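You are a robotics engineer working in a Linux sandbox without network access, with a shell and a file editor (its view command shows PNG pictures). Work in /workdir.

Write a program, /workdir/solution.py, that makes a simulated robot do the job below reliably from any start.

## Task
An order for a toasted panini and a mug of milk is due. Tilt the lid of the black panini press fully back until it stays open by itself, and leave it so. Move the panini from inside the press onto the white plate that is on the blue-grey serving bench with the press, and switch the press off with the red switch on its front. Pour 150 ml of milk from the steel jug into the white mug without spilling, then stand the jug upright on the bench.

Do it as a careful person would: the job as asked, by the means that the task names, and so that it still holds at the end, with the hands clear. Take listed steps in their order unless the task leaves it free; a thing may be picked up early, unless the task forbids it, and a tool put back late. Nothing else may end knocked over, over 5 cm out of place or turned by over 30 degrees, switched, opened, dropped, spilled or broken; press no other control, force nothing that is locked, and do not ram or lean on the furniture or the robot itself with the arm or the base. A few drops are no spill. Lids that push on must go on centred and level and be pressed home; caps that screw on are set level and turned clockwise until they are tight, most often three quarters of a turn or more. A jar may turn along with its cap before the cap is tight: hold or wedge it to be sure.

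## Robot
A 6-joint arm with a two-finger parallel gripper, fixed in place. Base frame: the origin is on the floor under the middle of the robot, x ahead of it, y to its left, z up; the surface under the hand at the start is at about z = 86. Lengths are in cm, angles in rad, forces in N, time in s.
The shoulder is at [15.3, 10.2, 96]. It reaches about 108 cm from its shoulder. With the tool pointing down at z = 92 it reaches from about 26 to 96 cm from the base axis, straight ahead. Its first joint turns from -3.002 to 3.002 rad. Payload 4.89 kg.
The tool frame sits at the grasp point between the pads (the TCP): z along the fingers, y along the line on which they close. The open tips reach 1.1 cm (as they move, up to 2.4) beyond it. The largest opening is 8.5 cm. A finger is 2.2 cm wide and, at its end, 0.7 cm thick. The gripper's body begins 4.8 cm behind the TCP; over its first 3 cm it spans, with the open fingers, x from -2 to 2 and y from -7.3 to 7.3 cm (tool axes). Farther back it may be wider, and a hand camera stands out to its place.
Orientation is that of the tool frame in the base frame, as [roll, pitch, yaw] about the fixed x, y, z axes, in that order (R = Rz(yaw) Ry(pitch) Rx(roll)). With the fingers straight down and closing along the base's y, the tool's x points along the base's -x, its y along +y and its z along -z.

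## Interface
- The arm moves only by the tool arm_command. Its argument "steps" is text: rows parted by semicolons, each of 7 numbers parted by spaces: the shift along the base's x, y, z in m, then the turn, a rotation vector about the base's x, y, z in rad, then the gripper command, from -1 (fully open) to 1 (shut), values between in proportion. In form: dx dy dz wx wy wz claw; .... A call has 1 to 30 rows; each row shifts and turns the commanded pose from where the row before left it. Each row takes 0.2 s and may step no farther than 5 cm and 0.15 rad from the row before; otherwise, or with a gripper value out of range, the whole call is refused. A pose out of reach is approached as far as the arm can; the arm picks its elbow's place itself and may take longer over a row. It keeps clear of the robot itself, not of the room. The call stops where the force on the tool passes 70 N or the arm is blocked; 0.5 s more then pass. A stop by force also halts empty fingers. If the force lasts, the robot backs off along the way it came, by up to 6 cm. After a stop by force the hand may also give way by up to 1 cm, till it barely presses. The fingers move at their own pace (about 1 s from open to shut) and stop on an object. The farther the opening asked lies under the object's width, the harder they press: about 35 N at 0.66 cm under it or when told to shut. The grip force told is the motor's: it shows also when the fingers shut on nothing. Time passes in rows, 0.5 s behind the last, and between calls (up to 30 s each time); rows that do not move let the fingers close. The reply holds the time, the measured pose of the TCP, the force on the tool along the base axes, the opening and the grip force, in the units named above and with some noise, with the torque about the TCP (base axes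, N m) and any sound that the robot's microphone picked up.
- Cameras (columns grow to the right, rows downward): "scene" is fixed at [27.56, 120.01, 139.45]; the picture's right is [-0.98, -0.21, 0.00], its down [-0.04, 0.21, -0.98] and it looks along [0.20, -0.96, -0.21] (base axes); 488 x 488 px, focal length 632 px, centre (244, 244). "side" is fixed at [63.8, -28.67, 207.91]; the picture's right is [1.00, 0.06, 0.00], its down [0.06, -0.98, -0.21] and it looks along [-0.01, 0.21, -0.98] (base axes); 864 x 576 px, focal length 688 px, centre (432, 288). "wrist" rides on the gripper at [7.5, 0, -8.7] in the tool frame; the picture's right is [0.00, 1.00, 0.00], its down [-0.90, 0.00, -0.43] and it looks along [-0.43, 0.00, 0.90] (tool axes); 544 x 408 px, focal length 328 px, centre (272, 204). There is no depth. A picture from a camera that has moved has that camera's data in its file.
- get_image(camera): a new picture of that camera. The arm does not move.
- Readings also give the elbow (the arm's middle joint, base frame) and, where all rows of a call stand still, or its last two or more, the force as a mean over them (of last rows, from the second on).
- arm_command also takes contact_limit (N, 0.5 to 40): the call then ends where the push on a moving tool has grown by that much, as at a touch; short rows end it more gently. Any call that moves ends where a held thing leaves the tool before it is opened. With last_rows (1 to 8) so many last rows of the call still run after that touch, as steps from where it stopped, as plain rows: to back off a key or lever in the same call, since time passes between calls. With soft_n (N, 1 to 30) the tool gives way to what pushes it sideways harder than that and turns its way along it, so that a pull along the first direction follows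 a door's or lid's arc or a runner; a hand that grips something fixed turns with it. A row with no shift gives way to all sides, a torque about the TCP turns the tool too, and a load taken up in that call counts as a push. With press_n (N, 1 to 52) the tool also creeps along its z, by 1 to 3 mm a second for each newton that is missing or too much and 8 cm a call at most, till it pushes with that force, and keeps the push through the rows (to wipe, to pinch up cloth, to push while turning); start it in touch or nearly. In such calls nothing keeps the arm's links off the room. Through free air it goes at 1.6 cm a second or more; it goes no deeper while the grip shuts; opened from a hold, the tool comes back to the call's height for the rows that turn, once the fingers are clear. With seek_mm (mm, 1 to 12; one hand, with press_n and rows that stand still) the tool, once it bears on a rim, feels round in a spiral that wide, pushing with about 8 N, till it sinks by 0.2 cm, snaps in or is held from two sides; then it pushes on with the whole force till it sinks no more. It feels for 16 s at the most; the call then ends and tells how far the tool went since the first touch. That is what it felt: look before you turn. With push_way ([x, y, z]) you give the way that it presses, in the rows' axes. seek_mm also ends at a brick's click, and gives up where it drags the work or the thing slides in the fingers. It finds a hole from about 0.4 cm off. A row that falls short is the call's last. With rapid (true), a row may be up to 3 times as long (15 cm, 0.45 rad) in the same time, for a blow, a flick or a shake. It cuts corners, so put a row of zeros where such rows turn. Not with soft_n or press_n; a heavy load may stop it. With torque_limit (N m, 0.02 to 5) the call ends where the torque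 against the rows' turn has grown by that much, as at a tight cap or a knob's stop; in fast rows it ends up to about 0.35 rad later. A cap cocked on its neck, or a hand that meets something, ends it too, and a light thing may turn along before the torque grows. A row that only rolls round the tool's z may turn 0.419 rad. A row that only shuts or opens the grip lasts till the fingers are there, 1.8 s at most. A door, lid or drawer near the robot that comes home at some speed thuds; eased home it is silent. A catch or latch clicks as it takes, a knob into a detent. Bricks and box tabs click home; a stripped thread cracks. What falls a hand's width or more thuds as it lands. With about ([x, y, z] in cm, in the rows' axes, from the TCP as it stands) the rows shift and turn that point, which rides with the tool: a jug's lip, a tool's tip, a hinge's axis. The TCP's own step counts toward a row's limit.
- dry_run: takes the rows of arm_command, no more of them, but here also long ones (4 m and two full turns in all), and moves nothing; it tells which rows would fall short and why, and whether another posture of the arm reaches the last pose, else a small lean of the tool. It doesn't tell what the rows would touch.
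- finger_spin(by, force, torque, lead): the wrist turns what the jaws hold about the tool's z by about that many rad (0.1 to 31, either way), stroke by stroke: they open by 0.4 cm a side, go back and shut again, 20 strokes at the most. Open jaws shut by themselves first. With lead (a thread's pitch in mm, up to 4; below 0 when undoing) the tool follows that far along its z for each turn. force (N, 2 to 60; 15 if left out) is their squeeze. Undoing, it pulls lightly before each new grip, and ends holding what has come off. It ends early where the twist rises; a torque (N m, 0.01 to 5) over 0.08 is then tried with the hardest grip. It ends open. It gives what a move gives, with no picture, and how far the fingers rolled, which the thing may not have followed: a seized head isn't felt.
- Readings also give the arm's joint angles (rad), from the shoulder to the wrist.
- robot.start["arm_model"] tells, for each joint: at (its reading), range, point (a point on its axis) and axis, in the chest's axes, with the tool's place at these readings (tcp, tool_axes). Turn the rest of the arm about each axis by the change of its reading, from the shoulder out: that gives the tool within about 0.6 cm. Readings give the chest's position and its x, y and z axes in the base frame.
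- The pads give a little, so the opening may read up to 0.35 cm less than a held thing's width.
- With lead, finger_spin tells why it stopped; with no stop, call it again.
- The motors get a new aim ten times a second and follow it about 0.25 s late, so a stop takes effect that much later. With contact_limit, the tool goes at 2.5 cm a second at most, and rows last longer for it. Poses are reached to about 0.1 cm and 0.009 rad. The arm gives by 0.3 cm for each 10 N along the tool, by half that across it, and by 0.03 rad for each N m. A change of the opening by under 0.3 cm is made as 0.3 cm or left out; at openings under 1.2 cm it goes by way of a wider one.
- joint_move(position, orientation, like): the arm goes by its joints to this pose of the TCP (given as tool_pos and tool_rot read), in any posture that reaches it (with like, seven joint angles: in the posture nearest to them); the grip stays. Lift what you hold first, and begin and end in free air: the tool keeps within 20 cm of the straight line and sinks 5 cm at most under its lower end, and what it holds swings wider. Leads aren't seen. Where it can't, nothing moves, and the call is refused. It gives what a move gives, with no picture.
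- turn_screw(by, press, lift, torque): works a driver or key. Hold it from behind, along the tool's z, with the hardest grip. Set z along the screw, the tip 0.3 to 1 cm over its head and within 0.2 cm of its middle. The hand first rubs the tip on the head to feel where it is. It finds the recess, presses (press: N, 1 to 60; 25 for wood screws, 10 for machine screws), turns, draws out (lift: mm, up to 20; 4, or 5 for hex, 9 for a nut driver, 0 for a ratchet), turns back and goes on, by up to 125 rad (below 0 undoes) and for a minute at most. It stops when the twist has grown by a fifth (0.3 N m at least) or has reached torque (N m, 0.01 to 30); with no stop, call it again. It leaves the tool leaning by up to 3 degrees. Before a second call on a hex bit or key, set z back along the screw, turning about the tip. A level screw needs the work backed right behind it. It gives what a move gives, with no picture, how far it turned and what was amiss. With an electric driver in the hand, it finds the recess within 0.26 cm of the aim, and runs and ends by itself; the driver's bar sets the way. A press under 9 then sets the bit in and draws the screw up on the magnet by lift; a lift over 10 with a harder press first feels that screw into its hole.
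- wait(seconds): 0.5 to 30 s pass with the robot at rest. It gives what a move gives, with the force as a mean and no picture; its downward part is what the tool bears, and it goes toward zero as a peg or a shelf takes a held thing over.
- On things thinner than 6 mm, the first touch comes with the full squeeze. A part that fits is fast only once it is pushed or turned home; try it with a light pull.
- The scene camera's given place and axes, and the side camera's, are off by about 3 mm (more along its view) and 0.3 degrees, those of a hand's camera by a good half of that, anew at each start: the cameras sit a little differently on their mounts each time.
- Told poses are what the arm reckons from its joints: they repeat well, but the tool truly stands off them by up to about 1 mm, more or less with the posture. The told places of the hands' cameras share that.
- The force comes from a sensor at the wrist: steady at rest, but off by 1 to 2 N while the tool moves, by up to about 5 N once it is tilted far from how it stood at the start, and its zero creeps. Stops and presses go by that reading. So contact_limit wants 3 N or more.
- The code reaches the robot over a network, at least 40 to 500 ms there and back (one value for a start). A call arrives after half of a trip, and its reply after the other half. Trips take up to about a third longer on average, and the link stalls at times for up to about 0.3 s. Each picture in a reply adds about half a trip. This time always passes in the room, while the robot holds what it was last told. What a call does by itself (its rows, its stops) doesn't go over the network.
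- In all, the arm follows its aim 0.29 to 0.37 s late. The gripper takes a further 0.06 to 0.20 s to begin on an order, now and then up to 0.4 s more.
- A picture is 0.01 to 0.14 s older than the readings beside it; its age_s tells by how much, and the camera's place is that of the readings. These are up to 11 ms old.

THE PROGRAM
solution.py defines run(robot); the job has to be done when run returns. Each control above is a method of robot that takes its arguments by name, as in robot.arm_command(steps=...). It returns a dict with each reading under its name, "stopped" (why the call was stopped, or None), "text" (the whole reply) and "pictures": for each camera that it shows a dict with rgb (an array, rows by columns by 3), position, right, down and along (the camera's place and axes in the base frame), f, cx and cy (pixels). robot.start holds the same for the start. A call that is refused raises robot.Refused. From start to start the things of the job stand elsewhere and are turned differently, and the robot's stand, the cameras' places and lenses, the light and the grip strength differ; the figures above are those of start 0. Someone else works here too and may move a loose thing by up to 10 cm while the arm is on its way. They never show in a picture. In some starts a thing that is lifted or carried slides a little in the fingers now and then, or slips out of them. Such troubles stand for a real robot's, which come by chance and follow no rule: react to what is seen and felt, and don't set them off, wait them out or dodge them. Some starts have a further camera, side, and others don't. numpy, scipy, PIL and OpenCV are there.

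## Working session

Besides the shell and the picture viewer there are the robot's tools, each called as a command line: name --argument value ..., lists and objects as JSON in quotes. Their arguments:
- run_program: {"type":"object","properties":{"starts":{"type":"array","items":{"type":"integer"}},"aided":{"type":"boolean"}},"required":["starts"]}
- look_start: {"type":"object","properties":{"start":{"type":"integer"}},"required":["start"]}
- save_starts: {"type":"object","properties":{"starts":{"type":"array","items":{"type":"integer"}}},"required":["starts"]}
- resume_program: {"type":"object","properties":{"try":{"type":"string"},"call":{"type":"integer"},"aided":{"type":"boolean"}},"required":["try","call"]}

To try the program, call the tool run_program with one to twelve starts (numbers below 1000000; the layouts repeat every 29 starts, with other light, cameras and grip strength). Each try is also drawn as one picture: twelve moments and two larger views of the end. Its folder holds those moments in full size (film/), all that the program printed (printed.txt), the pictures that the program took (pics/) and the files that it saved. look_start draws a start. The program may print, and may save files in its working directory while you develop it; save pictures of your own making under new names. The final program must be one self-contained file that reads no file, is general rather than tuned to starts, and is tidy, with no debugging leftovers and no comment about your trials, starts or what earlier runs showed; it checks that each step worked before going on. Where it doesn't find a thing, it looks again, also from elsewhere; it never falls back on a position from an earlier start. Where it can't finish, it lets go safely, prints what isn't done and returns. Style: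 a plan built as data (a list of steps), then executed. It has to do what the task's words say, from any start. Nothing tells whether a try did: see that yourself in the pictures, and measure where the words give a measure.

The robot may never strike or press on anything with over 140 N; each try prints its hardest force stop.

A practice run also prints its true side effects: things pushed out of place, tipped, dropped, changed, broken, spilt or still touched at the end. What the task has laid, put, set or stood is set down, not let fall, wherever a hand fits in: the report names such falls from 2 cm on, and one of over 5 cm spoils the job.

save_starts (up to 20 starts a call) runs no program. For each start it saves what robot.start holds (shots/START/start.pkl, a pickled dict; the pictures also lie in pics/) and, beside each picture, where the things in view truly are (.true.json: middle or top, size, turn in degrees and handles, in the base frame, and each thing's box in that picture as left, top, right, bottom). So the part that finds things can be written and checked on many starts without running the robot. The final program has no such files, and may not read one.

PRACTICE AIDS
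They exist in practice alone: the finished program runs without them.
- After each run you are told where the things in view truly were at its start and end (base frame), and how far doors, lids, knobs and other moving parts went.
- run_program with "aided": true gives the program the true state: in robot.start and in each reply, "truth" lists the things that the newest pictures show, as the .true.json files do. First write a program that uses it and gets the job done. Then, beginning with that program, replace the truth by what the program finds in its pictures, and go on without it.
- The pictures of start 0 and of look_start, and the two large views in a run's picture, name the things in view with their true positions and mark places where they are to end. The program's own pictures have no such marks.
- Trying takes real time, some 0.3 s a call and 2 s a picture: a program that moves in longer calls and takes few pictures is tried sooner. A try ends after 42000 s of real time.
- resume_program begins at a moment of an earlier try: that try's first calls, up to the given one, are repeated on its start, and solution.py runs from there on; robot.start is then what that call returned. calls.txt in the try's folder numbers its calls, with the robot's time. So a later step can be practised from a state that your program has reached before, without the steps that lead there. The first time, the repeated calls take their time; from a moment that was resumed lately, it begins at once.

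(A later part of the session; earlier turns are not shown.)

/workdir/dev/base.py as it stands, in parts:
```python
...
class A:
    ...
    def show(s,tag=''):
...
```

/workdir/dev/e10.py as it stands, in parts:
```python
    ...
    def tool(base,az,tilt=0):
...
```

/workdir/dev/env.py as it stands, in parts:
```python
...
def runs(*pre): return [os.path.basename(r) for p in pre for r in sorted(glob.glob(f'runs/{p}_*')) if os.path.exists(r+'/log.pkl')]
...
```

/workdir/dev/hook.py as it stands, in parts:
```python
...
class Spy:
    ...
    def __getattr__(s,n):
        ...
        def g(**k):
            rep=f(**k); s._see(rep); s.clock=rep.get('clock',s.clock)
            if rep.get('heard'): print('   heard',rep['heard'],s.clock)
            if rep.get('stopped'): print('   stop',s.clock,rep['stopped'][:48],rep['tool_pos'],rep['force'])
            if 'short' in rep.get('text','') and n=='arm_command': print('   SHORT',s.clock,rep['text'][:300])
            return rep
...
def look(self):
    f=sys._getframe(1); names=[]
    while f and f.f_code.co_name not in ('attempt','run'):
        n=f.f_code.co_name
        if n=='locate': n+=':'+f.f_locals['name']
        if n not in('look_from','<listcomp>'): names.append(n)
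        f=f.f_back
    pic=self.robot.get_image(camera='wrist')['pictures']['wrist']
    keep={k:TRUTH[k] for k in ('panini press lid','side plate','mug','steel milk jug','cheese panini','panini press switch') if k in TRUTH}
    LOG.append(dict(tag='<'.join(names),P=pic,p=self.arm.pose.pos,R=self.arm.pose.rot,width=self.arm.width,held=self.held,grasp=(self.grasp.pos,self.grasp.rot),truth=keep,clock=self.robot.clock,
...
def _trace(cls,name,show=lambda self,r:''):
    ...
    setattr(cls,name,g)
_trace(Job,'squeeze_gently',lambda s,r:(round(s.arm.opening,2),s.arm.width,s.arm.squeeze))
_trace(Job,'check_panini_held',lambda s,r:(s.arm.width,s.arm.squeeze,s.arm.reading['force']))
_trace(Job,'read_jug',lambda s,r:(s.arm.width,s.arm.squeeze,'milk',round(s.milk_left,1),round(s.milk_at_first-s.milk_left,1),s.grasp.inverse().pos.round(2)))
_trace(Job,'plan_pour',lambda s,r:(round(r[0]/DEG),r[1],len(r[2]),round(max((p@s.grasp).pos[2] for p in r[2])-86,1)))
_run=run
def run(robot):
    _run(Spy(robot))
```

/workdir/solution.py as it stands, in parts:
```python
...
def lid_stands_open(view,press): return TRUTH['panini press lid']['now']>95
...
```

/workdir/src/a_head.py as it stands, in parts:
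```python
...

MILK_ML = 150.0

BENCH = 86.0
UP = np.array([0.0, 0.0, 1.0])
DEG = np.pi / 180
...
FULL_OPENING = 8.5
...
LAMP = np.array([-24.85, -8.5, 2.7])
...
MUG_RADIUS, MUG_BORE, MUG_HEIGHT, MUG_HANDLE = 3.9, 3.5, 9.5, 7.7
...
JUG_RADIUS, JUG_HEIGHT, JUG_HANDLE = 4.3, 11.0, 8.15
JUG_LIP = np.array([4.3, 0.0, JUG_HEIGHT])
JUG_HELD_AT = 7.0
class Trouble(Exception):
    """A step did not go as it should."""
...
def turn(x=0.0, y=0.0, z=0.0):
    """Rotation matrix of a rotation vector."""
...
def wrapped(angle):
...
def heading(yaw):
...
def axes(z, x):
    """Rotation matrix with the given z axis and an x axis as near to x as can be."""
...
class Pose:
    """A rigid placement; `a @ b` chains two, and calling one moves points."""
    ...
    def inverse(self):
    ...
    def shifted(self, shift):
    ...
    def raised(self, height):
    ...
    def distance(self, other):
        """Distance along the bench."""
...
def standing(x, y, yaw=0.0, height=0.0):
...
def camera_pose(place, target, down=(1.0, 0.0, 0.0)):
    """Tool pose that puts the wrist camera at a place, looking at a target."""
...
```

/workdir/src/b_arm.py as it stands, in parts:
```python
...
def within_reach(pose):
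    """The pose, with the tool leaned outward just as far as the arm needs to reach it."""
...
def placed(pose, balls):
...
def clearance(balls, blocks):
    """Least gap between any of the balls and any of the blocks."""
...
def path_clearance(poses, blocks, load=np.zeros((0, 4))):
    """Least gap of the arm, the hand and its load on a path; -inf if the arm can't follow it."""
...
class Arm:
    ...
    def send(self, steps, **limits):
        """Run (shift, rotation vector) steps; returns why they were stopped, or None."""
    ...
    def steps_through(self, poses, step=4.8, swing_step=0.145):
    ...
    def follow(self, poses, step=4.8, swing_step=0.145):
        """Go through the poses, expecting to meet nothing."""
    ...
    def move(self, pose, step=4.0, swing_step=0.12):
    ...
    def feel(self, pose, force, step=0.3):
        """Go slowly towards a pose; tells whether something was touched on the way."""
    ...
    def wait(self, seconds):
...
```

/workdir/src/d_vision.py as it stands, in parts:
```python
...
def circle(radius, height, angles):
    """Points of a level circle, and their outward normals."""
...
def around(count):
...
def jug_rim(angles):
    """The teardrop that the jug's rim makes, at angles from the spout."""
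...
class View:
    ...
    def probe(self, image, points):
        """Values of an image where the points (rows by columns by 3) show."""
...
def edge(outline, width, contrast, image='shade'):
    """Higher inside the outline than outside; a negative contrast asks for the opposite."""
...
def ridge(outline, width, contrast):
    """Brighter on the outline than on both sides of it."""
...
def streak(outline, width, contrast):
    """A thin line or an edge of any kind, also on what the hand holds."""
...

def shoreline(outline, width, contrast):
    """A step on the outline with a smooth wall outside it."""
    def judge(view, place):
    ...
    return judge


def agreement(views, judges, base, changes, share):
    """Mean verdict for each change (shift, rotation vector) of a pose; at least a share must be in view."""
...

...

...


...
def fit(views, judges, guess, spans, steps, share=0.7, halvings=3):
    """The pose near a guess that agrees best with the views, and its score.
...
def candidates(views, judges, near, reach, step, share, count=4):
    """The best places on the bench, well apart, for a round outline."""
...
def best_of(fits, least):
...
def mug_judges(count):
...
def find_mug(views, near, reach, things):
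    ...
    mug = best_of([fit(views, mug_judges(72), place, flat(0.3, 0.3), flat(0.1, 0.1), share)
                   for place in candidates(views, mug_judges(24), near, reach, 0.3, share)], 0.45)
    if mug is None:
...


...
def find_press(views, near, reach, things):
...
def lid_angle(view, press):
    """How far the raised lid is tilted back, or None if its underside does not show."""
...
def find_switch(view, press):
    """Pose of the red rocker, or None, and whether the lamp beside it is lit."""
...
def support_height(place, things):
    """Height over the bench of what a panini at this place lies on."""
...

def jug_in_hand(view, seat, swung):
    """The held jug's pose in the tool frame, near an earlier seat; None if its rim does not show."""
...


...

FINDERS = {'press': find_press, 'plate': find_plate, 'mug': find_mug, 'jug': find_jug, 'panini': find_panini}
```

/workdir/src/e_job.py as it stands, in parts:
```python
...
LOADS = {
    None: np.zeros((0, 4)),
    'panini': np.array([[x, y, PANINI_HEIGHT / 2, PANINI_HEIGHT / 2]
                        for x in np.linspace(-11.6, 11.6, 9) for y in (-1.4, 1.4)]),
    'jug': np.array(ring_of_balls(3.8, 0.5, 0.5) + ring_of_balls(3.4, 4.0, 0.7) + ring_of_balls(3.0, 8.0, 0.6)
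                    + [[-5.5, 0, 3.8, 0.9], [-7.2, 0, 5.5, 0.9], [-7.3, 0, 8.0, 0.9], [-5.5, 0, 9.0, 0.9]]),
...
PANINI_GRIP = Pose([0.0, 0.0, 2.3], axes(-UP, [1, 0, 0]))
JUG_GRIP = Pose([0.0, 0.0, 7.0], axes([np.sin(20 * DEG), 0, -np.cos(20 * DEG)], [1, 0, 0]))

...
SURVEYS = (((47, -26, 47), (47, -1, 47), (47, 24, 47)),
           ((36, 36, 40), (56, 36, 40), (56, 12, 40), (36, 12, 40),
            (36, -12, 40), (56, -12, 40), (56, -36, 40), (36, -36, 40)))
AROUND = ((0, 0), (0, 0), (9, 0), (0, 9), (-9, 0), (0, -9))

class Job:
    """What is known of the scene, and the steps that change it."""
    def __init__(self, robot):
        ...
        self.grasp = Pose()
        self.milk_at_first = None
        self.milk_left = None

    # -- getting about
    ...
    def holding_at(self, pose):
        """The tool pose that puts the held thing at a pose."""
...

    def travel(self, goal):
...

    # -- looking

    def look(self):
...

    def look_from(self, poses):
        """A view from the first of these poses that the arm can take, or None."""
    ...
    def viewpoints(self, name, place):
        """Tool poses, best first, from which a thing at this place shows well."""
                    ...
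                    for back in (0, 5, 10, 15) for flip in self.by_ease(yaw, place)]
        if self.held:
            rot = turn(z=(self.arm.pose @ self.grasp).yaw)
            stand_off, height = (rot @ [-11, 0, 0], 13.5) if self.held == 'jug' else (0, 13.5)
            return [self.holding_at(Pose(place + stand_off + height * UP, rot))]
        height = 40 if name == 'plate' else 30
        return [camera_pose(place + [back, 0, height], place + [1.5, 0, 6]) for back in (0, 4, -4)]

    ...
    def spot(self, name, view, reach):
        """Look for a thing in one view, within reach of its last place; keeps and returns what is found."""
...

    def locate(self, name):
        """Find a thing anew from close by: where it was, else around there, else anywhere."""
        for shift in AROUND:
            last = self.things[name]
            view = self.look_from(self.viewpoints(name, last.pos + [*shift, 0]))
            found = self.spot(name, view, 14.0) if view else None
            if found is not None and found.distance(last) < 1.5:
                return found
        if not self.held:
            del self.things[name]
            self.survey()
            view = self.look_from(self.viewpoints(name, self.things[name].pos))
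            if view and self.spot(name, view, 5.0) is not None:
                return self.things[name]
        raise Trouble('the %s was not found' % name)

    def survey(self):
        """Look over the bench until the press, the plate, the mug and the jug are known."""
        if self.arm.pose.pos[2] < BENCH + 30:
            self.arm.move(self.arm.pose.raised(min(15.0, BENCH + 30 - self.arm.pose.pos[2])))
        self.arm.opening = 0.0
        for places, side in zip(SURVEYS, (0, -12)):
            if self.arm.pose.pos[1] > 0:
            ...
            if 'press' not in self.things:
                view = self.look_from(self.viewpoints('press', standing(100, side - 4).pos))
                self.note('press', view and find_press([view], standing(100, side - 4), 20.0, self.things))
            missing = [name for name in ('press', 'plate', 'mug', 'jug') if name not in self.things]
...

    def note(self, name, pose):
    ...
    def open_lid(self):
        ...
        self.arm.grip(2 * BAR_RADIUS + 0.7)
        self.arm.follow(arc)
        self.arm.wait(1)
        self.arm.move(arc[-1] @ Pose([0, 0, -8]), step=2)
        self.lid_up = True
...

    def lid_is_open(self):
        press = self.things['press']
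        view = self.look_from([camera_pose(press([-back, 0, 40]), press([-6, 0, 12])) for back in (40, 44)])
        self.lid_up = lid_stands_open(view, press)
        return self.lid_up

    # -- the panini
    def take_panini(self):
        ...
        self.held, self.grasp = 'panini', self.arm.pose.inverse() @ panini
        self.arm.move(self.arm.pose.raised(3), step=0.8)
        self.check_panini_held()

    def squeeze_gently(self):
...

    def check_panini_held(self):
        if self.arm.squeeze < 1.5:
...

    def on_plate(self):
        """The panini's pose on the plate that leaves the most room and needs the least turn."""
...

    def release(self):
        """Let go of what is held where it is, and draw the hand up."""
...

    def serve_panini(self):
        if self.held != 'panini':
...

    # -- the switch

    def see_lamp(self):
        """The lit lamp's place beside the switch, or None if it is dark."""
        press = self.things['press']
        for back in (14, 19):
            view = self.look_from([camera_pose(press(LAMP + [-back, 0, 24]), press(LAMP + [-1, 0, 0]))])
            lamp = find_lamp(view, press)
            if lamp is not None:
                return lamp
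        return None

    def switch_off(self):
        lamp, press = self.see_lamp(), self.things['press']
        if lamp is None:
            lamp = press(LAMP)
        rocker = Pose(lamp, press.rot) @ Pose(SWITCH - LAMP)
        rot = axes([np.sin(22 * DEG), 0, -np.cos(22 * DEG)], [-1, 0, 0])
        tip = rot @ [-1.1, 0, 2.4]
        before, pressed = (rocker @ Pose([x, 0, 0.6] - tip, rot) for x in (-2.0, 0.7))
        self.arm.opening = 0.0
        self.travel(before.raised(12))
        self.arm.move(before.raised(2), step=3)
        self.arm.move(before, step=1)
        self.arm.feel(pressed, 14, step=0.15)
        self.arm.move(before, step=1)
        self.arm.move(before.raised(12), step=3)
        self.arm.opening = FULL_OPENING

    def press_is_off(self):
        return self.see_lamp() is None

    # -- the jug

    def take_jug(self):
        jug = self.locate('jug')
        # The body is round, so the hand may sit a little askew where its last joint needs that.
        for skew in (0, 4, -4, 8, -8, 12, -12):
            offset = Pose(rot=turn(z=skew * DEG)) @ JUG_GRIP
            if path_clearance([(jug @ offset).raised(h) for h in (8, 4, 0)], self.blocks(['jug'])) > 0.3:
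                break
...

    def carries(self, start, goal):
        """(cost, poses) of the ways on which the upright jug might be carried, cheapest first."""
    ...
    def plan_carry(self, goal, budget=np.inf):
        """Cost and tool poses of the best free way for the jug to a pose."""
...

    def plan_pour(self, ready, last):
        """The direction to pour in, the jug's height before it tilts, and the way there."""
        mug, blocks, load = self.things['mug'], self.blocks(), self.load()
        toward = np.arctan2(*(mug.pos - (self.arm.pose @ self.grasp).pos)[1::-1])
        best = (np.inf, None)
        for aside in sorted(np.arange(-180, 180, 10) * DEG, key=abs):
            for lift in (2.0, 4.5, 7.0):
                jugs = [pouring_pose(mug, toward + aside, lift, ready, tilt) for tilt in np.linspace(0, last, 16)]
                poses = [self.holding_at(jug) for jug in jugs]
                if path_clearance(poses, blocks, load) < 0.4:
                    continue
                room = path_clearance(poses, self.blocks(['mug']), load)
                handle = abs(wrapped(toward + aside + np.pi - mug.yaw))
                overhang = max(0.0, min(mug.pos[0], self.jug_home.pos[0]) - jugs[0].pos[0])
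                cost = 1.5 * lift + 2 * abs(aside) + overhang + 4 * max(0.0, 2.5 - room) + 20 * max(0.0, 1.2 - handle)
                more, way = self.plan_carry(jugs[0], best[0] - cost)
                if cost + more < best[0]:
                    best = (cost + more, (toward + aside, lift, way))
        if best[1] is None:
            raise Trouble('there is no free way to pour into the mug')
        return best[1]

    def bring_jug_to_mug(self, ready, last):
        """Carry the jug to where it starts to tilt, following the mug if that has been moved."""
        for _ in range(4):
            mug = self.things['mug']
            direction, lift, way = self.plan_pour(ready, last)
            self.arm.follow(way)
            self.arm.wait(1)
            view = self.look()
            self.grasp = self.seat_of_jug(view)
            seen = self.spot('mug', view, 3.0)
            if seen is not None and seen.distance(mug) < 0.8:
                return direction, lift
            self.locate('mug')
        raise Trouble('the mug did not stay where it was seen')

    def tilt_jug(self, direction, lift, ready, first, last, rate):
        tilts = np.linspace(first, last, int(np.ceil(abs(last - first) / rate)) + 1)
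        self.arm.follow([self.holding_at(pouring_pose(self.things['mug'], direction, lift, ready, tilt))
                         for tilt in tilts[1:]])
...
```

View /workdir/view/a.png

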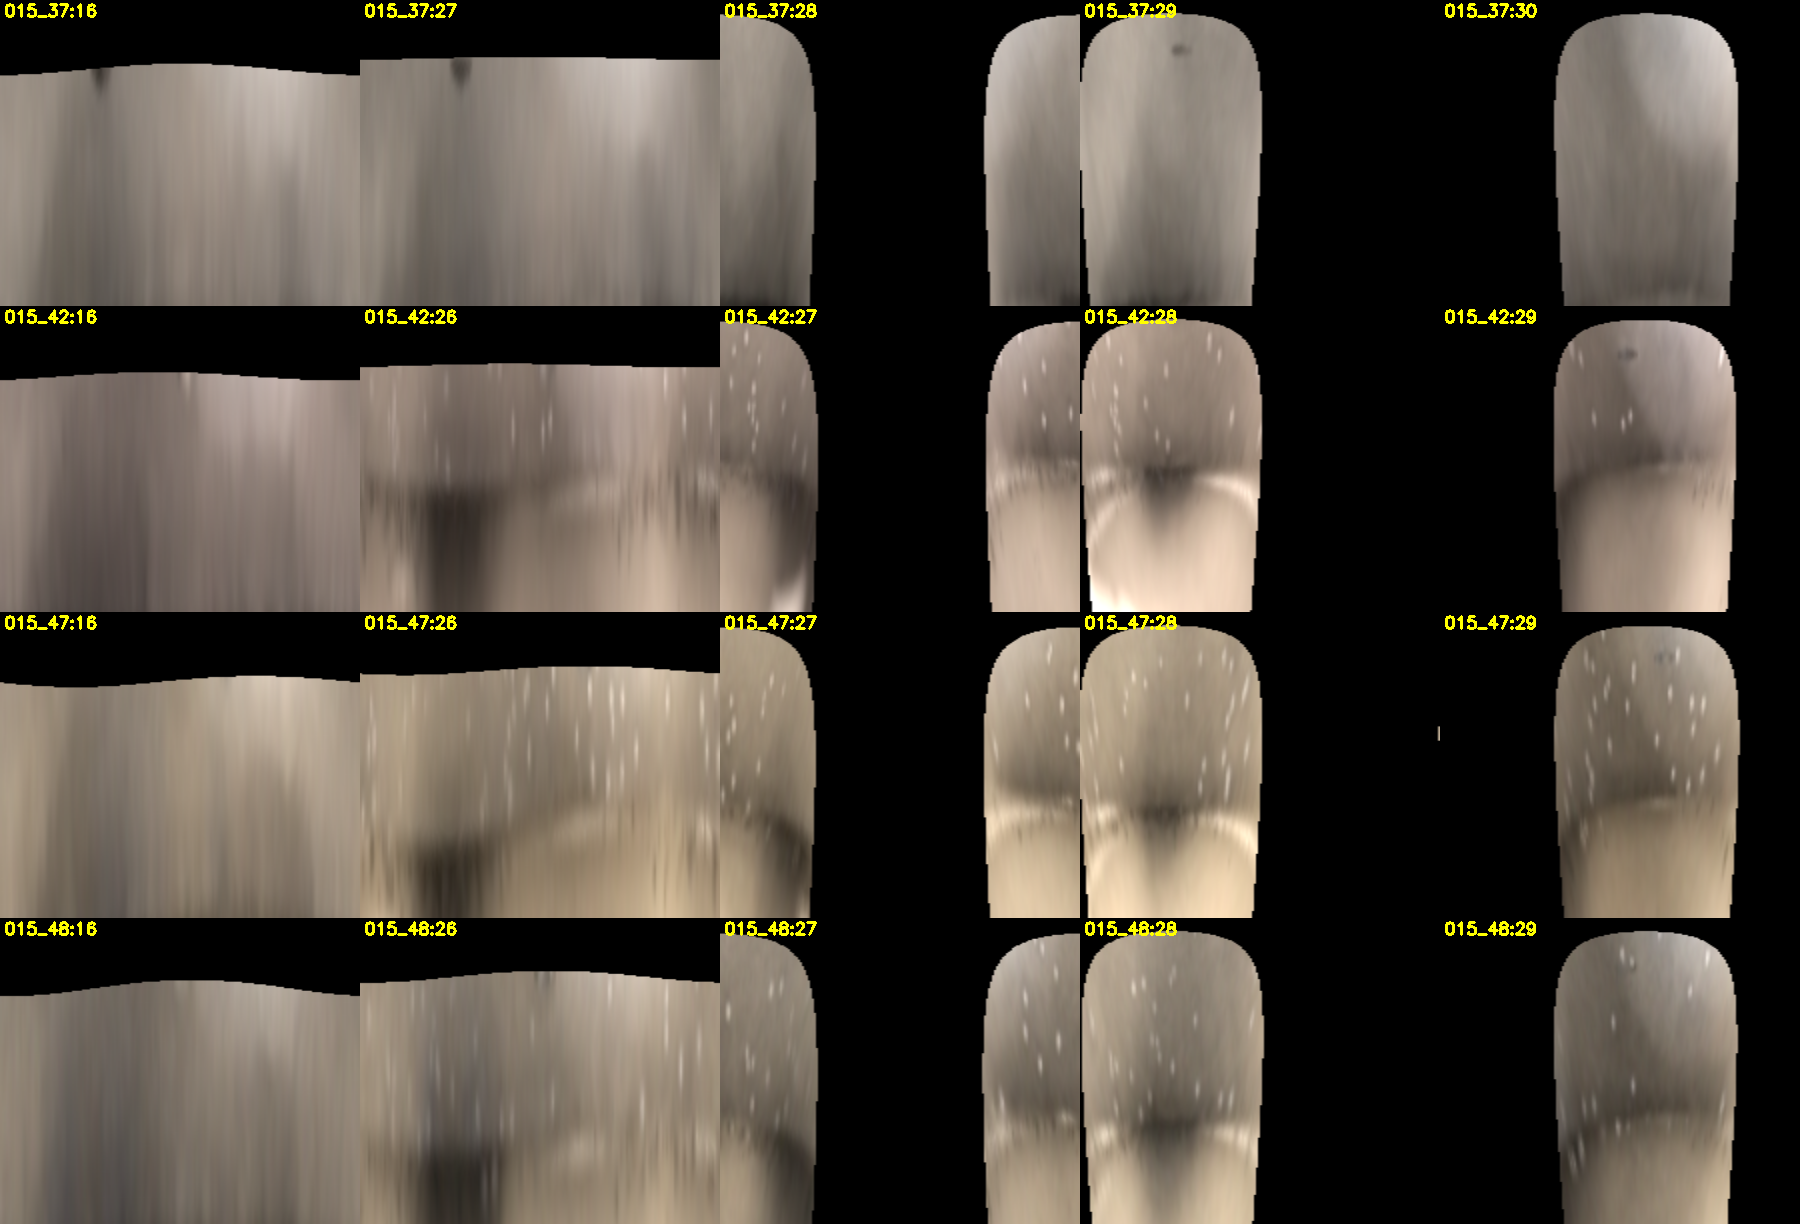

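```bash
cd /workdir && cat > src/c_milk.py <<'E'
# ---------------------------------------------------------------- the milk

# The insides of the two vessels: heights over the base, and the radius at each.
INSIDE = {'jug': np.array([[0.2, 1.5, 4.1, 7.0, 10.0, JUG_HEIGHT], [4.15, 4.16, 4.0, 3.7, 3.35, 3.4]]),
          'mug': np.array([[0.6, MUG_HEIGHT], [3.3, MUG_BORE]])}
POUR_SILL = np.array([4.25, 0.0, 11.2])


def bore(vessel, height):
    return np.interp(height, *INSIDE[vessel])


def milk_under(vessel, point, tilt=0.0):
    """Millilitres in a tilted vessel when the milk's surface goes through a point of it."""
    edges = np.linspace(*INSIDE[vessel][0, [0, -1]], 1001)
    heights = (edges[1:] + edges[:-1]) / 2
    radii = bore(vessel, heights)
    shore = point[0] + (heights - point[2]) / np.tan(max(tilt, 1e-6))
    half = np.arccos(np.clip(shore / radii, -1, 1))
    return float(np.sum(radii ** 2 * (half - np.sin(half) * np.cos(half))) * (edges[1] - edges[0]))


def tilt_that_leaves(millilitres):
    """The tilt at which the jug keeps this much and no more."""
    tilts = np.arange(92, 15, -1.0) * DEG
    return float(np.interp(millilitres, [milk_under('jug', POUR_SILL, tilt) for tilt in tilts], tilts))


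class Pour(namedtuple('Pour', 'mug direction lift ready')):
    """A way to pour: the jug starts `lift` over the bench, and its lip is over the mug by the tilt `ready`."""

    def jug_at(self, tilt):
        gap = np.interp(tilt, [10 * DEG, self.ready], [MUG_RADIUS + 1.6, 1.3])
        wall_room = ((MUG_RADIUS - gap) * np.cos(tilt) + 0.3) / max(np.sin(tilt), 0.1)
        camera_room = 3.5 - 6.7 * np.cos(tilt)
        height = max(self.lift + JUG_HEIGHT * np.cos(tilt), MUG_HEIGHT + max(2.2, wall_room, camera_room))
        rot = turn(z=self.direction) @ turn(y=tilt)
        return Pose(self.mug.pos - gap * heading(self.direction) + height * UP - rot @ JUG_LIP, rot)


E
python3 - <<'E'
s=open('/workdir/src/d_vision.py').read()
a=s.index('def jug_in_hand'); b=s.index('FINDERS = {')
s=s[:a]+'''def jug_in_hand(view, seat, loose):
    """The held jug's pose in the tool frame, or None if its rim does not show.

    It is sought close by a seat or, if it may be loose, slid down and swung about the pads."""
    pads = Pose(JUG_HELD_AT * UP)
    points, normals = jug_rim(np.linspace(-85, 85, 69) * DEG)
    rim = (points - pads.pos, normals)
    if loose:
        guess, spans, steps = Pose([0, 0, -1.2], turn(y=-12 * DEG)), (0, 0.1, 1.6, 0, 24 * DEG, 4 * DEG), (0, 0.1, 0.1, 0, DEG, 2 * DEG)
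    else:
        guess, spans, steps = Pose(), (0.8, 0.5, 0.9, 0, 0, 12 * DEG), (0.1, 0.1, 0.15, 0, 0, 3 * DEG)
    rough, _ = fit([view], [streak(rim, 0.14, 0.25)], view.tool @ seat @ pads @ guess, spans, steps, halvings=1)
    steps = np.array(steps) / 2
    found = best_of([fit([view], [streak(rim, 0.07, 0.25)], rough, 2 * steps, steps)], 0.5)
    return found and view.tool.inverse() @ found @ pads.inverse()


def wall_lines(view, vessel, near, levels):
    """For each level, how clear a line runs there on the vessel's far inner wall; None if it does not show."""
    rim = [streak(jug_rim(around(96)), 0.12, 0.25)] if vessel == 'jug' else [
        ridge(circle((MUG_RADIUS + MUG_BORE) / 2, MUG_HEIGHT - 0.1, around(96)), 0.35, 0.12),
        edge(circle(MUG_RADIUS, MUG_HEIGHT - 0.2, around(96)), 0.12, 0.3)]
    pose = best_of([fit([view], rim, near, (0.7, 0.7, 0.6, 0, 0, 0), (0.1, 0.1, 0.2, 0, 0, 0), halvings=4)], 0.4)
    if pose is None:
        return None
    away = -pose.inverse()(view.camera.pos)
    arc = np.arctan2(away[1], away[0]) + np.linspace(-50, 50, 81) * DEG
    wall = view.probe(view.bare_shade, pose([circle(bore(vessel, level), level, arc)[0] for level in levels]))
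    slope = np.gradient(cv2.blur(wall, (9, 1)), levels, axis=0)
    return np.tanh(np.abs(slope) / 0.6).mean(axis=1)


def milk_in(vessel, views, near, least, most):
    """Millilitres in a standing vessel, between two bounds, or None if too few views show it."""
    levels = np.arange(INSIDE[vessel][0, 0], 8.0, 0.02)
    lines = [found for found in (wall_lines(view, vessel, near, levels) for view in views) if found is not None]
    if len(lines) < 2:
        return None
    amounts = np.array([milk_under(vessel, level * UP) for level in levels])
    return float(amounts[np.argmax(np.nansum(lines, axis=0) * (amounts >= least) * (amounts <= most))])


'''+s[b:]
a=s.index('def shoreline'); b=s.index('def agreement')
s=s[:a]+s[b:]
s=s.replace("for place in candidates(views, mug_judges(24), near, reach, 0.3, share)], 0.45)","for place in candidates(views, mug_judges(24), near, reach, 0.3, share)], 0.33)")
open('/workdir/src/d_vision.py','w').write(s)

s=open('/workdir/src/e_job.py').read()
s=s.replace("JUG_GRIP = Pose([0.0, 0.0, 7.0],","JUG_GRIP = Pose(JUG_HELD_AT * UP,")
s=s.replace("AROUND = ((0, 0), (0, 0), (9, 0), (0, 9), (-9, 0), (0, -9))","""# Shifts of the viewpoint when a thing does not show where it was.
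AROUND = ((0, 0), (9, 0), (0, 9), (-9, 0), (0, -9))""")
s=s.replace("""        self.milk_at_first = None
        self.milk_left = None
""","""        self.switch_force = 14.0
        self.jug_home = self.seat = self.pour = None
        self.milk_at_first = self.in_jug = None
        self.in_mug = 0.0
""")
s=s.replace("""        if self.held:
            rot = turn(z=(self.arm.pose @ self.grasp).yaw)
            stand_off, height = (rot @ [-11, 0, 0], 13.5) if self.held == 'jug' else (0, 13.5)
            return [self.holding_at(Pose(place + stand_off + height * UP, rot))]
""","""        if self.held:
            rot = turn(z=(self.arm.pose @ self.grasp).yaw)
            offsets = [[-11, 0, 13.5]] if self.held == 'jug' else [[0, 8, 13], [0, -8, 13]]
            poses = [self.holding_at(Pose(place + rot @ offset, rot)) for offset in offsets]
            return sorted(poses, key=self.arm.pose.distance)
""")
a=s.index("    def locate("); b=s.index("    def survey(")
s=s[:a]+'''    def locate(self, name):
        """Find a thing anew from close by: where it was, else around there, else anywhere."""
        missed = 0
        for _ in range(12):
            last = self.things[name]
            view = self.look_from(self.viewpoints(name, last.pos + [*AROUND[missed], 0]))
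            found = view and self.spot(name, view, 14.0)
            if found and not missed and found.distance(last) < 1.5:
                return found
            missed = 0 if found else missed + 1
            if missed == len(AROUND):
                if self.held or name == 'panini':
                    break
                del self.things[name]
                self.survey()
                missed = 0
        raise Trouble('the %s was not found' % name)

'''+s[b:]
s=s.replace("""        for places, side in zip(SURVEYS, (0, -12)):""","""        for places, far_end in zip(SURVEYS, (standing(105, -5), standing(95, -15))):""")
s=s.replace("""                view = self.look_from(self.viewpoints('press', standing(100, side - 4).pos))
                self.note('press', view and find_press([view], standing(100, side - 4), 20.0, self.things))""","""                view = self.look_from(self.viewpoints('press', far_end.pos))
                self.note('press', view and find_press([view], far_end, 20.0, self.things))""")
s=s.replace("""        self.arm.follow(arc)
        self.arm.wait(1)
""","""        if self.arm.send(self.arm.steps_through(arc)):
            reached = int(np.argmin([np.linalg.norm(pose.pos - self.arm.pose.pos) for pose in arc]))
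            self.arm.follow(arc[reached::-1] + [start, start @ Pose([0, 0, -9])])
            raise Trouble('the lid stuck on its way up')
        self.arm.wait(1)
""")
s=s.replace("""        view = self.look_from([camera_pose(press([-back, 0, 40]), press([-6, 0, 12])) for back in (40, 44)])
        self.lid_up = lid_stands_open(view, press)
        return self.lid_up
""","""        for back in (40, 45):
            view = self.look_from([camera_pose(press([-back, 0, 40]), press([-6, 0, 12]))])
            if view and (lid_angle(view, press) or 0.0) > 92 * DEG:
                return True
        self.lid_up = False
        return False
""")
s=s.replace("""        self.arm.move(self.arm.pose.raised(3), step=0.8)
        self.check_panini_held()
""","""        self.arm.move(self.arm.pose.raised(3), step=0.8)
        self.check_held()
""")
a=s.index("    def check_panini_held"); b=s.index("    def on_plate")
s=s[:a]+s[b:]
s=s.replace("self.check_panini_held()","self.check_held()")
a=s.index("    def release("); b=s.index("    def serve_panini")
s=s[:a]+s[b:]
s=s.replace("""    # -- looking
""",'''    def hand_is_empty(self):
        return self.arm.squeeze < 1.5 or self.arm.width < FULL_OPENING / 2

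    def check_held(self):
        if self.hand_is_empty():
            raise Trouble('the %s slipped from the fingers' % self.held)

    def release(self):
        """Let go of what is held where it is, and draw the hand up."""
        pose = self.arm.pose @ self.grasp
        height = support_height(pose, self.things) if self.held == 'panini' else 0.0
        self.things[self.held] = standing(*pose.pos[:2], pose.yaw, height)
        self.held, self.grasp, self.pour = None, Pose(), None
        self.arm.grip(FULL_OPENING)
        self.arm.move(self.arm.pose.raised(2), step=0.7)
        self.arm.move(within_reach(self.arm.pose.raised(7)), step=2.5)

    # -- looking
''')
a=s.index("    # -- the switch"); b=s.index("    def carries(")
s=s[:a]+'''    # -- the switch

    def see_switch(self):
        """The rocker's pose, and whether the lamp beside it is lit."""
        press = self.things['press']
        for back, side in ((14, 0), (19, 0), (14, -5), (14, 5)):
            view = self.look_from([camera_pose(press(LAMP + [-back, side, 24]), press(LAMP + [-1, side, 0]))])
            rocker, lit = find_switch(view, press) if view else (None, False)
            if rocker:
                return rocker, lit
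        raise Trouble('the switch was not found')

    def switch_off(self):
        rocker, lit = self.see_switch()
        if not lit:
            return
        rot = axes([np.sin(22 * DEG), 0, -np.cos(22 * DEG)], [-1, 0, 0])
        tip = rot @ [-1.1, 0, 2.4]
        before, pressed = (rocker @ Pose([x, 0, 0.6] - tip, rot) for x in (-2.0, 0.9))
        self.arm.opening = 0.0
        self.travel(before.raised(12))
        self.arm.move(before.raised(2), step=3)
        self.arm.move(before, step=1)
        self.arm.feel(pressed, self.switch_force, step=0.15)
        self.switch_force = min(1.45 * self.switch_force, 40.0)
        self.arm.move(before, step=1)
        self.arm.move(before.raised(12), step=3)
        self.arm.opening = FULL_OPENING

    def press_is_off(self):
        return not self.see_switch()[1]

    # -- the jug

    def measure(self, vessel, least, most):
        """Millilitres in the standing jug or mug, from slanted looks at its inner wall."""
        pose = self.locate(vessel)
        mouth = pose.pos + INSIDE[vessel][0, -1] * UP
        poses = [camera_pose(mouth - 8.5 * heading(way) + 13.6 * UP, mouth - 1.5 * UP, heading(way))
                 for way in np.arctan2(pose.pos[1], pose.pos[0]) + np.array([-145, -55, 35, 125]) * DEG]
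        views = [self.look_from([pose]) for pose in poses]
        amount = milk_in(vessel, [view for view in views if view], pose, least, most)
        if amount is None:
            raise Trouble('the level in the %s could not be seen' % vessel)
        return amount

    def take_jug(self):
        jug = self.things['jug']
        # The body is round, so the hand may sit a little askew where its last joint needs that.
        for skew in (0, 4, -4, 8, -8, 12, -12):
            offset = Pose(rot=turn(z=skew * DEG)) @ JUG_GRIP
            if path_clearance([(jug @ offset).raised(h) for h in (8, 4, 0)], self.blocks(['jug'])) > 0.3:
                break
        else:
            raise Trouble('the jug stands where the hand cannot take it')
        self.travel((jug @ offset).raised(8))
        seen = self.spot('jug', self.look(), 3.0)
        if seen is None or seen.distance(jug) > 0.8:
            raise Trouble('the jug has moved')
        jug = self.things['jug'] = Pose(seen.pos, jug.rot)
        grip = jug @ offset
        self.arm.move(grip.raised(6), step=2)
        touched = self.arm.feel(grip.raised(1), 3, step=0.5) or self.arm.feel(grip.raised(-0.7), 3, step=0.25)
        if not touched or self.arm.pose.pos[2] > grip.pos[2] + 0.15:
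            self.arm.move(grip.raised(8), step=2)
            raise Trouble('the fingers did not settle round the jug')
        self.arm.grip(0.0)
        self.held, self.grasp, self.jug_home = 'jug', self.arm.pose.inverse() @ jug, jug
        self.seat = None if self.hand_is_empty() else jug_in_hand(self.look(), self.grasp, loose=False)
        if self.seat is None:
            self.release()
            raise Trouble('the jug does not sit in the hand as it should')
        self.arm.move(self.arm.pose.raised(2.2), step=0.6)

    def jug_has_slid(self, view):
        """Whether the jug has shifted in the fingers; if so, the grasp is corrected."""
        self.check_held()
        seat = jug_in_hand(view, self.seat, loose=True)
        if seat is None:
            return True
        if np.linalg.norm(seat(JUG_LIP) - self.seat(JUG_LIP)) < 0.25:
            return False
        self.grasp, self.seat = seat @ self.seat.inverse() @ self.grasp, seat
        return True

'''+s[b:]
a=s.index("    def plan_pour(")
s=s[:a]+'''    def plan_pour(self, ready, last):
        """The best way to pour up to the tilt `last`, and the tool poses that lead to its start."""
        mug, blocks, load = self.things['mug'], self.blocks(), self.load()
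        toward = np.arctan2(*(mug.pos - (self.arm.pose @ self.grasp).pos)[1::-1])
        best = (np.inf, None)
        for aside in sorted(np.arange(-180, 180, 10) * DEG, key=abs):
            for lift in (2.0, 4.5, 7.0):
                pour = Pour(mug, toward + aside, lift, ready)
                poses = [self.holding_at(pour.jug_at(tilt)) for tilt in np.linspace(0, last, 16)]
                if path_clearance(poses, blocks, load) < 0.4:
                    continue
                room = path_clearance(poses, self.blocks(['mug']), load)
                handle = abs(wrapped(pour.direction + np.pi - mug.yaw))
                overhang = max(0.0, min(mug.pos[0], self.jug_home.pos[0]) - pour.jug_at(0).pos[0])
                cost = 1.5 * lift + 2 * abs(aside) + overhang + 4 * max(0.0, 2.5 - room) + 20 * max(0.0, 1.2 - handle)
                more, way = self.plan_carry(pour.jug_at(0), best[0] - cost)
                if cost + more < best[0]:
                    best = (cost + more, (pour, way))
        if best[1] is None:
            raise Trouble('there is no free way to pour into the mug')
        return best[1]

    def mug_is_in_place(self):
        """With the jug beside or over the mug, see that both are where they should be."""
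        view, mug = self.look(), self.things['mug']
        if self.jug_has_slid(view):
            raise Trouble('the jug has slid in the fingers')
        seen = self.spot('mug', view, 3.0)
        return seen is not None and seen.distance(mug) < 0.8

    def tilt_jug(self, goal, rate):
        """Tilt the jug along the planned pour, by `rate` for each row."""
        rot = (self.arm.pose @ self.grasp).rot
        now = np.arctan2(rot[:, 2] @ heading(self.pour.direction), rot[2, 2])
        tilts = np.linspace(now, goal, int(abs(goal - now) / rate) + 2)
        self.arm.follow([self.holding_at(self.pour.jug_at(tilt)) for tilt in tilts[1:]], step=1.2)

    def bring_jug_over_mug(self, ready, last):
        """Bring the lip over the mug with no milk running yet, following the mug if that has been moved."""
        for _ in range(4):
            pour, way = self.plan_pour(ready, last)
            self.arm.follow(way)
            if self.mug_is_in_place():
                self.pour = pour._replace(mug=self.things['mug'])
                self.tilt_jug(ready, 2 * DEG)
                if self.mug_is_in_place():
                    return
                self.right_jug()
            self.locate('mug')
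        raise Trouble('the mug did not stay where it was seen')

    def right_jug(self):
        """Tilt the jug back from a pour until it is upright."""
        if (self.arm.pose @ self.grasp).rot[2, 2] < np.cos(self.pour.ready + 2 * DEG):
            self.tilt_jug(self.pour.ready, 1.5 * DEG)
            self.jug_has_slid(self.look())
        self.tilt_jug(0.0, 2 * DEG)
        self.pour = None

    def place_for_jug(self):
        """Where the jug came from or, if something stands there now, a free place near it; and the way there."""
        home, mug = self.jug_home, self.things['mug']
        shifts = [reach * heading(angle) for reach in (4, 8, 12) for angle in around(8)]
        places = [home] + [home.shifted(shift) for shift in shifts
                           if shift[0] > 0 and shift[1] * (mug.pos[1] - home.pos[1]) > 0]
        for place in places:
            if place is home or clearance(placed(place, LOADS['jug']), self.blocks(['press'])) > 1.5:
                if path_clearance([self.holding_at(place.raised(h)) for h in (0, 8)], self.blocks(['press'])) > 0.2:
                    way = self.plan_carry(place.raised(2.2))[1]
                    if way is not None:
                        return place, way
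        raise Trouble('there is no free place for the jug')

    def stand_jug(self):
        if self.held != 'jug':
            return
        if self.pour:
            self.right_jug()
        self.jug_has_slid(self.look())
        place, way = self.place_for_jug()
        self.arm.follow(way)
        if self.jug_has_slid(self.look()):
            self.arm.move(self.holding_at(place.raised(2)), step=1, swing_step=0.04)
        for depth in (0.8, 1.6):
            if self.arm.feel(self.holding_at(place.raised(-depth)), 4, step=0.25):
                break
        self.release()

    def jug_stands(self):
        return self.held is None and self.locate('jug') is not None

    def gauge_milk(self):
        """Bring up to date how much the jug holds and how much has gone into the mug."""
        if self.milk_at_first is None:
            self.milk_at_first = self.in_jug = self.measure('jug', MILK_ML - 20, 330.0)
        elif self.in_jug is None:
            in_jug = self.measure('jug', self.milk_at_first - MILK_ML - 40, self.milk_at_first - self.in_mug + 15)
            gone = self.milk_at_first - in_jug
            self.in_mug = max(gone, 0.0) if gone < 30 else (gone + self.measure('mug', gone - 25, gone + 25)) / 2
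            self.in_jug = in_jug

    def pour_milk(self):
        if self.milk_is_poured():
            return
        self.locate('mug')
        self.locate('jug')
        onset = tilt_that_leaves(self.in_jug)
        last = tilt_that_leaves(self.in_jug - (MILK_ML - self.in_mug))
        self.take_jug()
        self.bring_jug_over_mug(min(onset - 8 * DEG, 48 * DEG), last + 2 * DEG)
        self.in_jug = None
        if onset - 8 * DEG > self.pour.ready + 2 * DEG:
            self.tilt_jug(onset - 8 * DEG, 2 * DEG)
        self.tilt_jug(last, DEG)
        self.arm.wait(3)
        self.stand_jug()

    def milk_is_poured(self):
        self.stand_jug()
        self.gauge_milk()
        return self.in_mug > MILK_ML - MILK_SHORTFALL

    # -- ending and starting over

    def recover(self):
        """After trouble, draw back from what has slipped, and stand the jug down to take it anew."""
        if self.held:
            self.arm.wait(1.5)
            if self.hand_is_empty():
                self.release()
            self.stand_jug()

    def let_go(self):
        """Lower whatever is still held until it rests, and let go of it."""
        if self.held:
            if self.pour:
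                self.right_jug()
            height = (self.arm.pose @ self.grasp).pos[2] - BENCH
            self.arm.feel(self.arm.pose.raised(-height - 1), 4, step=0.5)
            self.release()
        self.withdraw()

    def withdraw(self):
        self.travel(camera_pose(np.array([46.0, 0.0, BENCH + 45]), [46.0, 0.0, BENCH]))


Step = namedtuple('Step', 'what act check tries')

PLAN = [
    Step('find the things on the bench', Job.survey, None, 2),
    Step('tilt the lid fully back', Job.open_lid, Job.lid_is_open, 3),
    Step('move the panini onto the plate', Job.serve_panini, Job.panini_is_served, 6),
    Step('switch the press off', Job.switch_off, Job.press_is_off, 4),
    Step('pour the milk into the mug', Job.pour_milk, Job.milk_is_poured, 14),
    Step('stand the jug on the bench', Job.stand_jug, Job.jug_stands, 2),
    Step('take the hand clear', Job.withdraw, None, 2),
]


def succeeds(job, what, *actions):
    """Run the actions in turn; tells whether they all ran without trouble and none returned False."""
    try:
        return all(action(job) is not False for action in actions if action)
    except (Trouble, job.robot.Refused) as trouble:
        print('%s: %s' % (what, trouble))
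        return False


def attempt(job, step):
    """Do a step until its check passes; tells whether it did."""
    for _ in range(step.tries):
        if succeeds(job, step.what, step.act, step.check):
            return True
        succeeds(job, 'recover', Job.recover)
    return False


def run(robot):
    job = Job(robot)
    for index, step in enumerate(PLAN):
        if not attempt(job, step):
            succeeds(job, 'let go', Job.let_go)
            print('NOT DONE: ' + '; '.join(later.what for later in PLAN[index:]))
            return
        print('done: ' + step.what)
    print('The mug holds about %.0f ml.' % job.in_mug)
'''
s=s.replace("return all(action(job) is not False for action in actions if action)","return all(action(job) in (None, True) for action in actions if action)").replace("and none returned False","and no check failed")
open('/workdir/src/e_job.py','w').write(s)
s=open('/workdir/src/a_head.py').read()
s=s.replace("MILK_ML = 150.0\n","MILK_ML = 150.0\nMILK_SHORTFALL = 8.0  # a pour that is short by more than this is topped up\n")
open('/workdir/src/a_head.py','w').write(s)
s=open('/workdir/dev/hook.py').read()
a=s.index("_trace(Job,'squeeze_gently'"); b=s.index("_run=run")
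s=s[:a]+'''_trace(Job,'squeeze_gently',lambda s,r:(round(s.arm.opening,2),s.arm.width,s.arm.squeeze))
_m=Job.measure
def _meas(self,v,a,b):
    r=_m(self,v,a,b); print('   measure',v,round(r,1),self.robot.clock); return r
Job.measure=_meas
_sl=Job.jug_has_slid
def _slid(self,view):
    old=self.seat; r=_sl(self,view)
    if r:
        d=old.inverse()@self.seat; print('   slid',self.robot.clock,self.arm.width,(d([0,0,7])-[0,0,7]).round(2),(Rotation.from_matrix(d.rot).as_rotvec()/DEG).round(0))
    return r
Job.jug_has_slid=_slid
_tj=Job.tilt_jug
def _tilt(self,goal,rate):
    _tj(self,goal,rate)
    if rate==DEG: print('   poured to',round(goal/DEG,1),self.robot.clock,self.arm.width,self.arm.squeeze)
Job.tilt_jug=_tilt
'''+s[b:]
s=s.replace("not in ('attempt','run')","not in ('attempt','run','succeeds','<genexpr>')").replace("('look_from','<listcomp>')","('look_from','<listcomp>','g','_meas')").replace("if n=='locate': n+=':'+f.f_locals['name']","if n=='locate': n+=':'+f.f_locals['name']\n        if n=='measure': n+=':'+f.f_locals['vessel']")
s=s.replace("if rep.get('stopped'): print(","if rep.get('stopped') and 'contact_limit' not in k: print(").replace("rep['stopped'][:48]","rep['stopped'][:100]")
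open('/workdir/dev/hook.py','w').write(s)
E
cat > build.sh <<'E'
#!/bin/sh
cd /workdir; cat src/a_head.py src/b_arm.py src/c_milk.py src/d_vision.py src/e_job.py "$@" > solution.py; python3 -m py_compile solution.py && wc -l solution.py
E
chmod +x build.sh; ./build.sh dev/hook.py; python3 -m pyflakes solution.py 2>/dev/null | head; python3 - <<'E'
exec(open('/workdir/dev/env.py').read())
print([(t,round(milk_under('jug',POUR_SILL,t*DEG))) for t in (50,56,62,69,72,76,77,80,85,90)])
np.set_printoptions(precision=2,suppress=True)
for r in runs('014','015'):
    seat=None; print('\n',r[9:],end=' ')
    for i,l in enumerate(load(r)):
        if l['held']!='jug': continue
        v=view(l)
        if seat is None: seat=jug_in_hand(v,Pose(*l['grasp']),False); continue
        now=jug_in_hand(v,seat,True)
        if now is None: print('NONE',end=' | '); continue
        print('%.2f t%d/%.0f'%(np.linalg.norm(now(JUG_LIP)-seat(JUG_LIP)),l['truth']['steel milk jug']['tilt'],np.arccos(min(1,(v.tool@now).rot[2,2]))/DEG),end=' | ')
E
```

```text
1389 solution.py
[(50, 291), (56, 231), (62, 170), (69, 106), (72, 82), (76, 54), (77, 47), (80, 30), (85, 8), (90, 0)]

 1 0.33 t0/5 | 0.27 t42/46 | 0.34 t0/5 | 0.37 t0/4 | 0.32 t0/3 | 
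 23 0.18 t0/4 | 0.27 t42/46 | 0.18 t1/5 | 0.19 t0/4 | 0.34 t0/4 | 
 28 0.40 t0/4 | 0.48 t42/46 | 0.43 t0/4 | 0.43 t0/4 | 0.32 t0/2 | 
 4 0.33 t0/4 | 0.39 t42/46 | 0.26 t0/4 | 0.30 t1/3 | 0.24 t0/5 | 
 29 1.00 t0/5 | 1.87 t19/21 | 1.47 t20/17 | 1.33 t19/16 | 1.21 t18/15 | 
 37 0.28 t0/3 | 1.63 t25/26 | 1.86 t19/18 | 1.81 t19/18 | 1.84 t19/18 | 
 40 0.29 t0/4 | 0.36 t42/46 | 0.30 t0/4 | 0.35 t0/5 | 0.29 t0/5 | 
 42 0.30 t0/4 | 0.19 t42/46 | 0.22 t0/5 | 0.49 t0/4 | 0.21 t0/4 | 
 47 0.23 t0/4 | 0.24 t42/45 | 0.31 t0/3 | 0.33 t0/3 | 0.23 t0/3 | 
 48 0.22 t0/4 | 0.25 t42/46 | 0.23 t1/4 | 0.24 t0/3 | 0.29 t0/4 | 
 50 0.32 t0/4 | 0.19 t42/46 | 0.29 t0/3 | 0.30 t0/4 | 0.26 t0/4 | 
 53 0.32 t0/4 | 0.16 t41/45 | 0.76 t9/6 | 0.75 t9/6 | 0.66 t8/6 | 
```

```bash
cd /workdir && python3 - <<'E'
s=open('/workdir/src/d_vision.py').read()
s=s.replace("guess, spans, steps = Pose([0, 0, -1.2], turn(y=-12 * DEG)), (0, 0.1, 1.6, 0, 24 * DEG, 4 * DEG), (0, 0.1, 0.1, 0, DEG, 2 * DEG)",
"guess, spans, steps = Pose(-1.2 * UP), (0, 0, 1.6, 0, 34 * DEG, 4 * DEG), (0, 0, 0.1, 0, DEG, 2 * DEG)")
open('/workdir/src/d_vision.py','w').write(s)
E
./build.sh dev/hook.py; python3 - <<'E'
exec(open('/workdir/dev/env.py').read())
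for r in runs('014','015'):
    seat=None; print('\n',r[9:],end=' ')
    for i,l in enumerate(load(r)):
        if l['held']!='jug': continue
        v=view(l)
        if seat is None: seat=jug_in_hand(v,Pose(*l['grasp']),False); continue
        now=jug_in_hand(v,seat,True)
        if now is None: print('NONE',end=' | '); continue
        print('%.2f t%d/%.0f'%(np.linalg.norm(now(JUG_LIP)-seat(JUG_LIP)),l['truth']['steel milk jug']['tilt'],np.arccos(min(1,(v.tool@now).rot[2,2]))/DEG),end=' | ')
E
```

```text
1389 solution.py

 1 0.12 t0/0 | 0.10 t42/42 | 0.12 t0/0 | 0.18 t0/0 | 0.15 t0/0 | 
 23 0.04 t0/0 | 0.02 t42/42 | 0.20 t1/0 | 0.05 t0/0 | 0.08 t0/0 | 
 28 0.15 t0/1 | 0.14 t42/42 | 0.17 t0/0 | 0.14 t0/0 | 0.12 t0/1 | 
 4 0.07 t0/1 | 0.08 t42/41 | 0.04 t0/0 | 0.04 t1/1 | 0.02 t0/0 | 
 29 0.81 t0/2 | 1.88 t19/20 | 1.50 t20/19 | 1.34 t19/17 | 1.21 t18/15 | 
 37 0.10 t0/0 | 1.68 t25/24 | 1.90 t19/20 | 1.89 t19/20 | 1.87 t19/20 | 
 40 0.11 t0/1 | 0.12 t42/42 | 0.08 t0/0 | 0.02 t0/0 | 0.10 t0/0 | 
 42 0.13 t0/0 | 0.10 t42/42 | 0.04 t0/1 | 0.09 t0/0 | 0.14 t0/0 | 
 47 0.08 t0/0 | 0.05 t42/41 | 0.13 t0/0 | 0.06 t0/1 | 0.08 t0/1 | 
 48 0.09 t0/0 | 0.12 t42/41 | 0.10 t1/1 | 0.15 t0/1 | 0.07 t0/0 | 
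 50 0.05 t0/0 | 0.09 t42/41 | 0.10 t0/0 | 0.08 t0/0 | 0.08 t0/0 | 
 53 0.13 t0/0 | 0.07 t41/41 | 0.79 t9/9 | 0.78 t9/9 | 0.71 t8/7 | 
```

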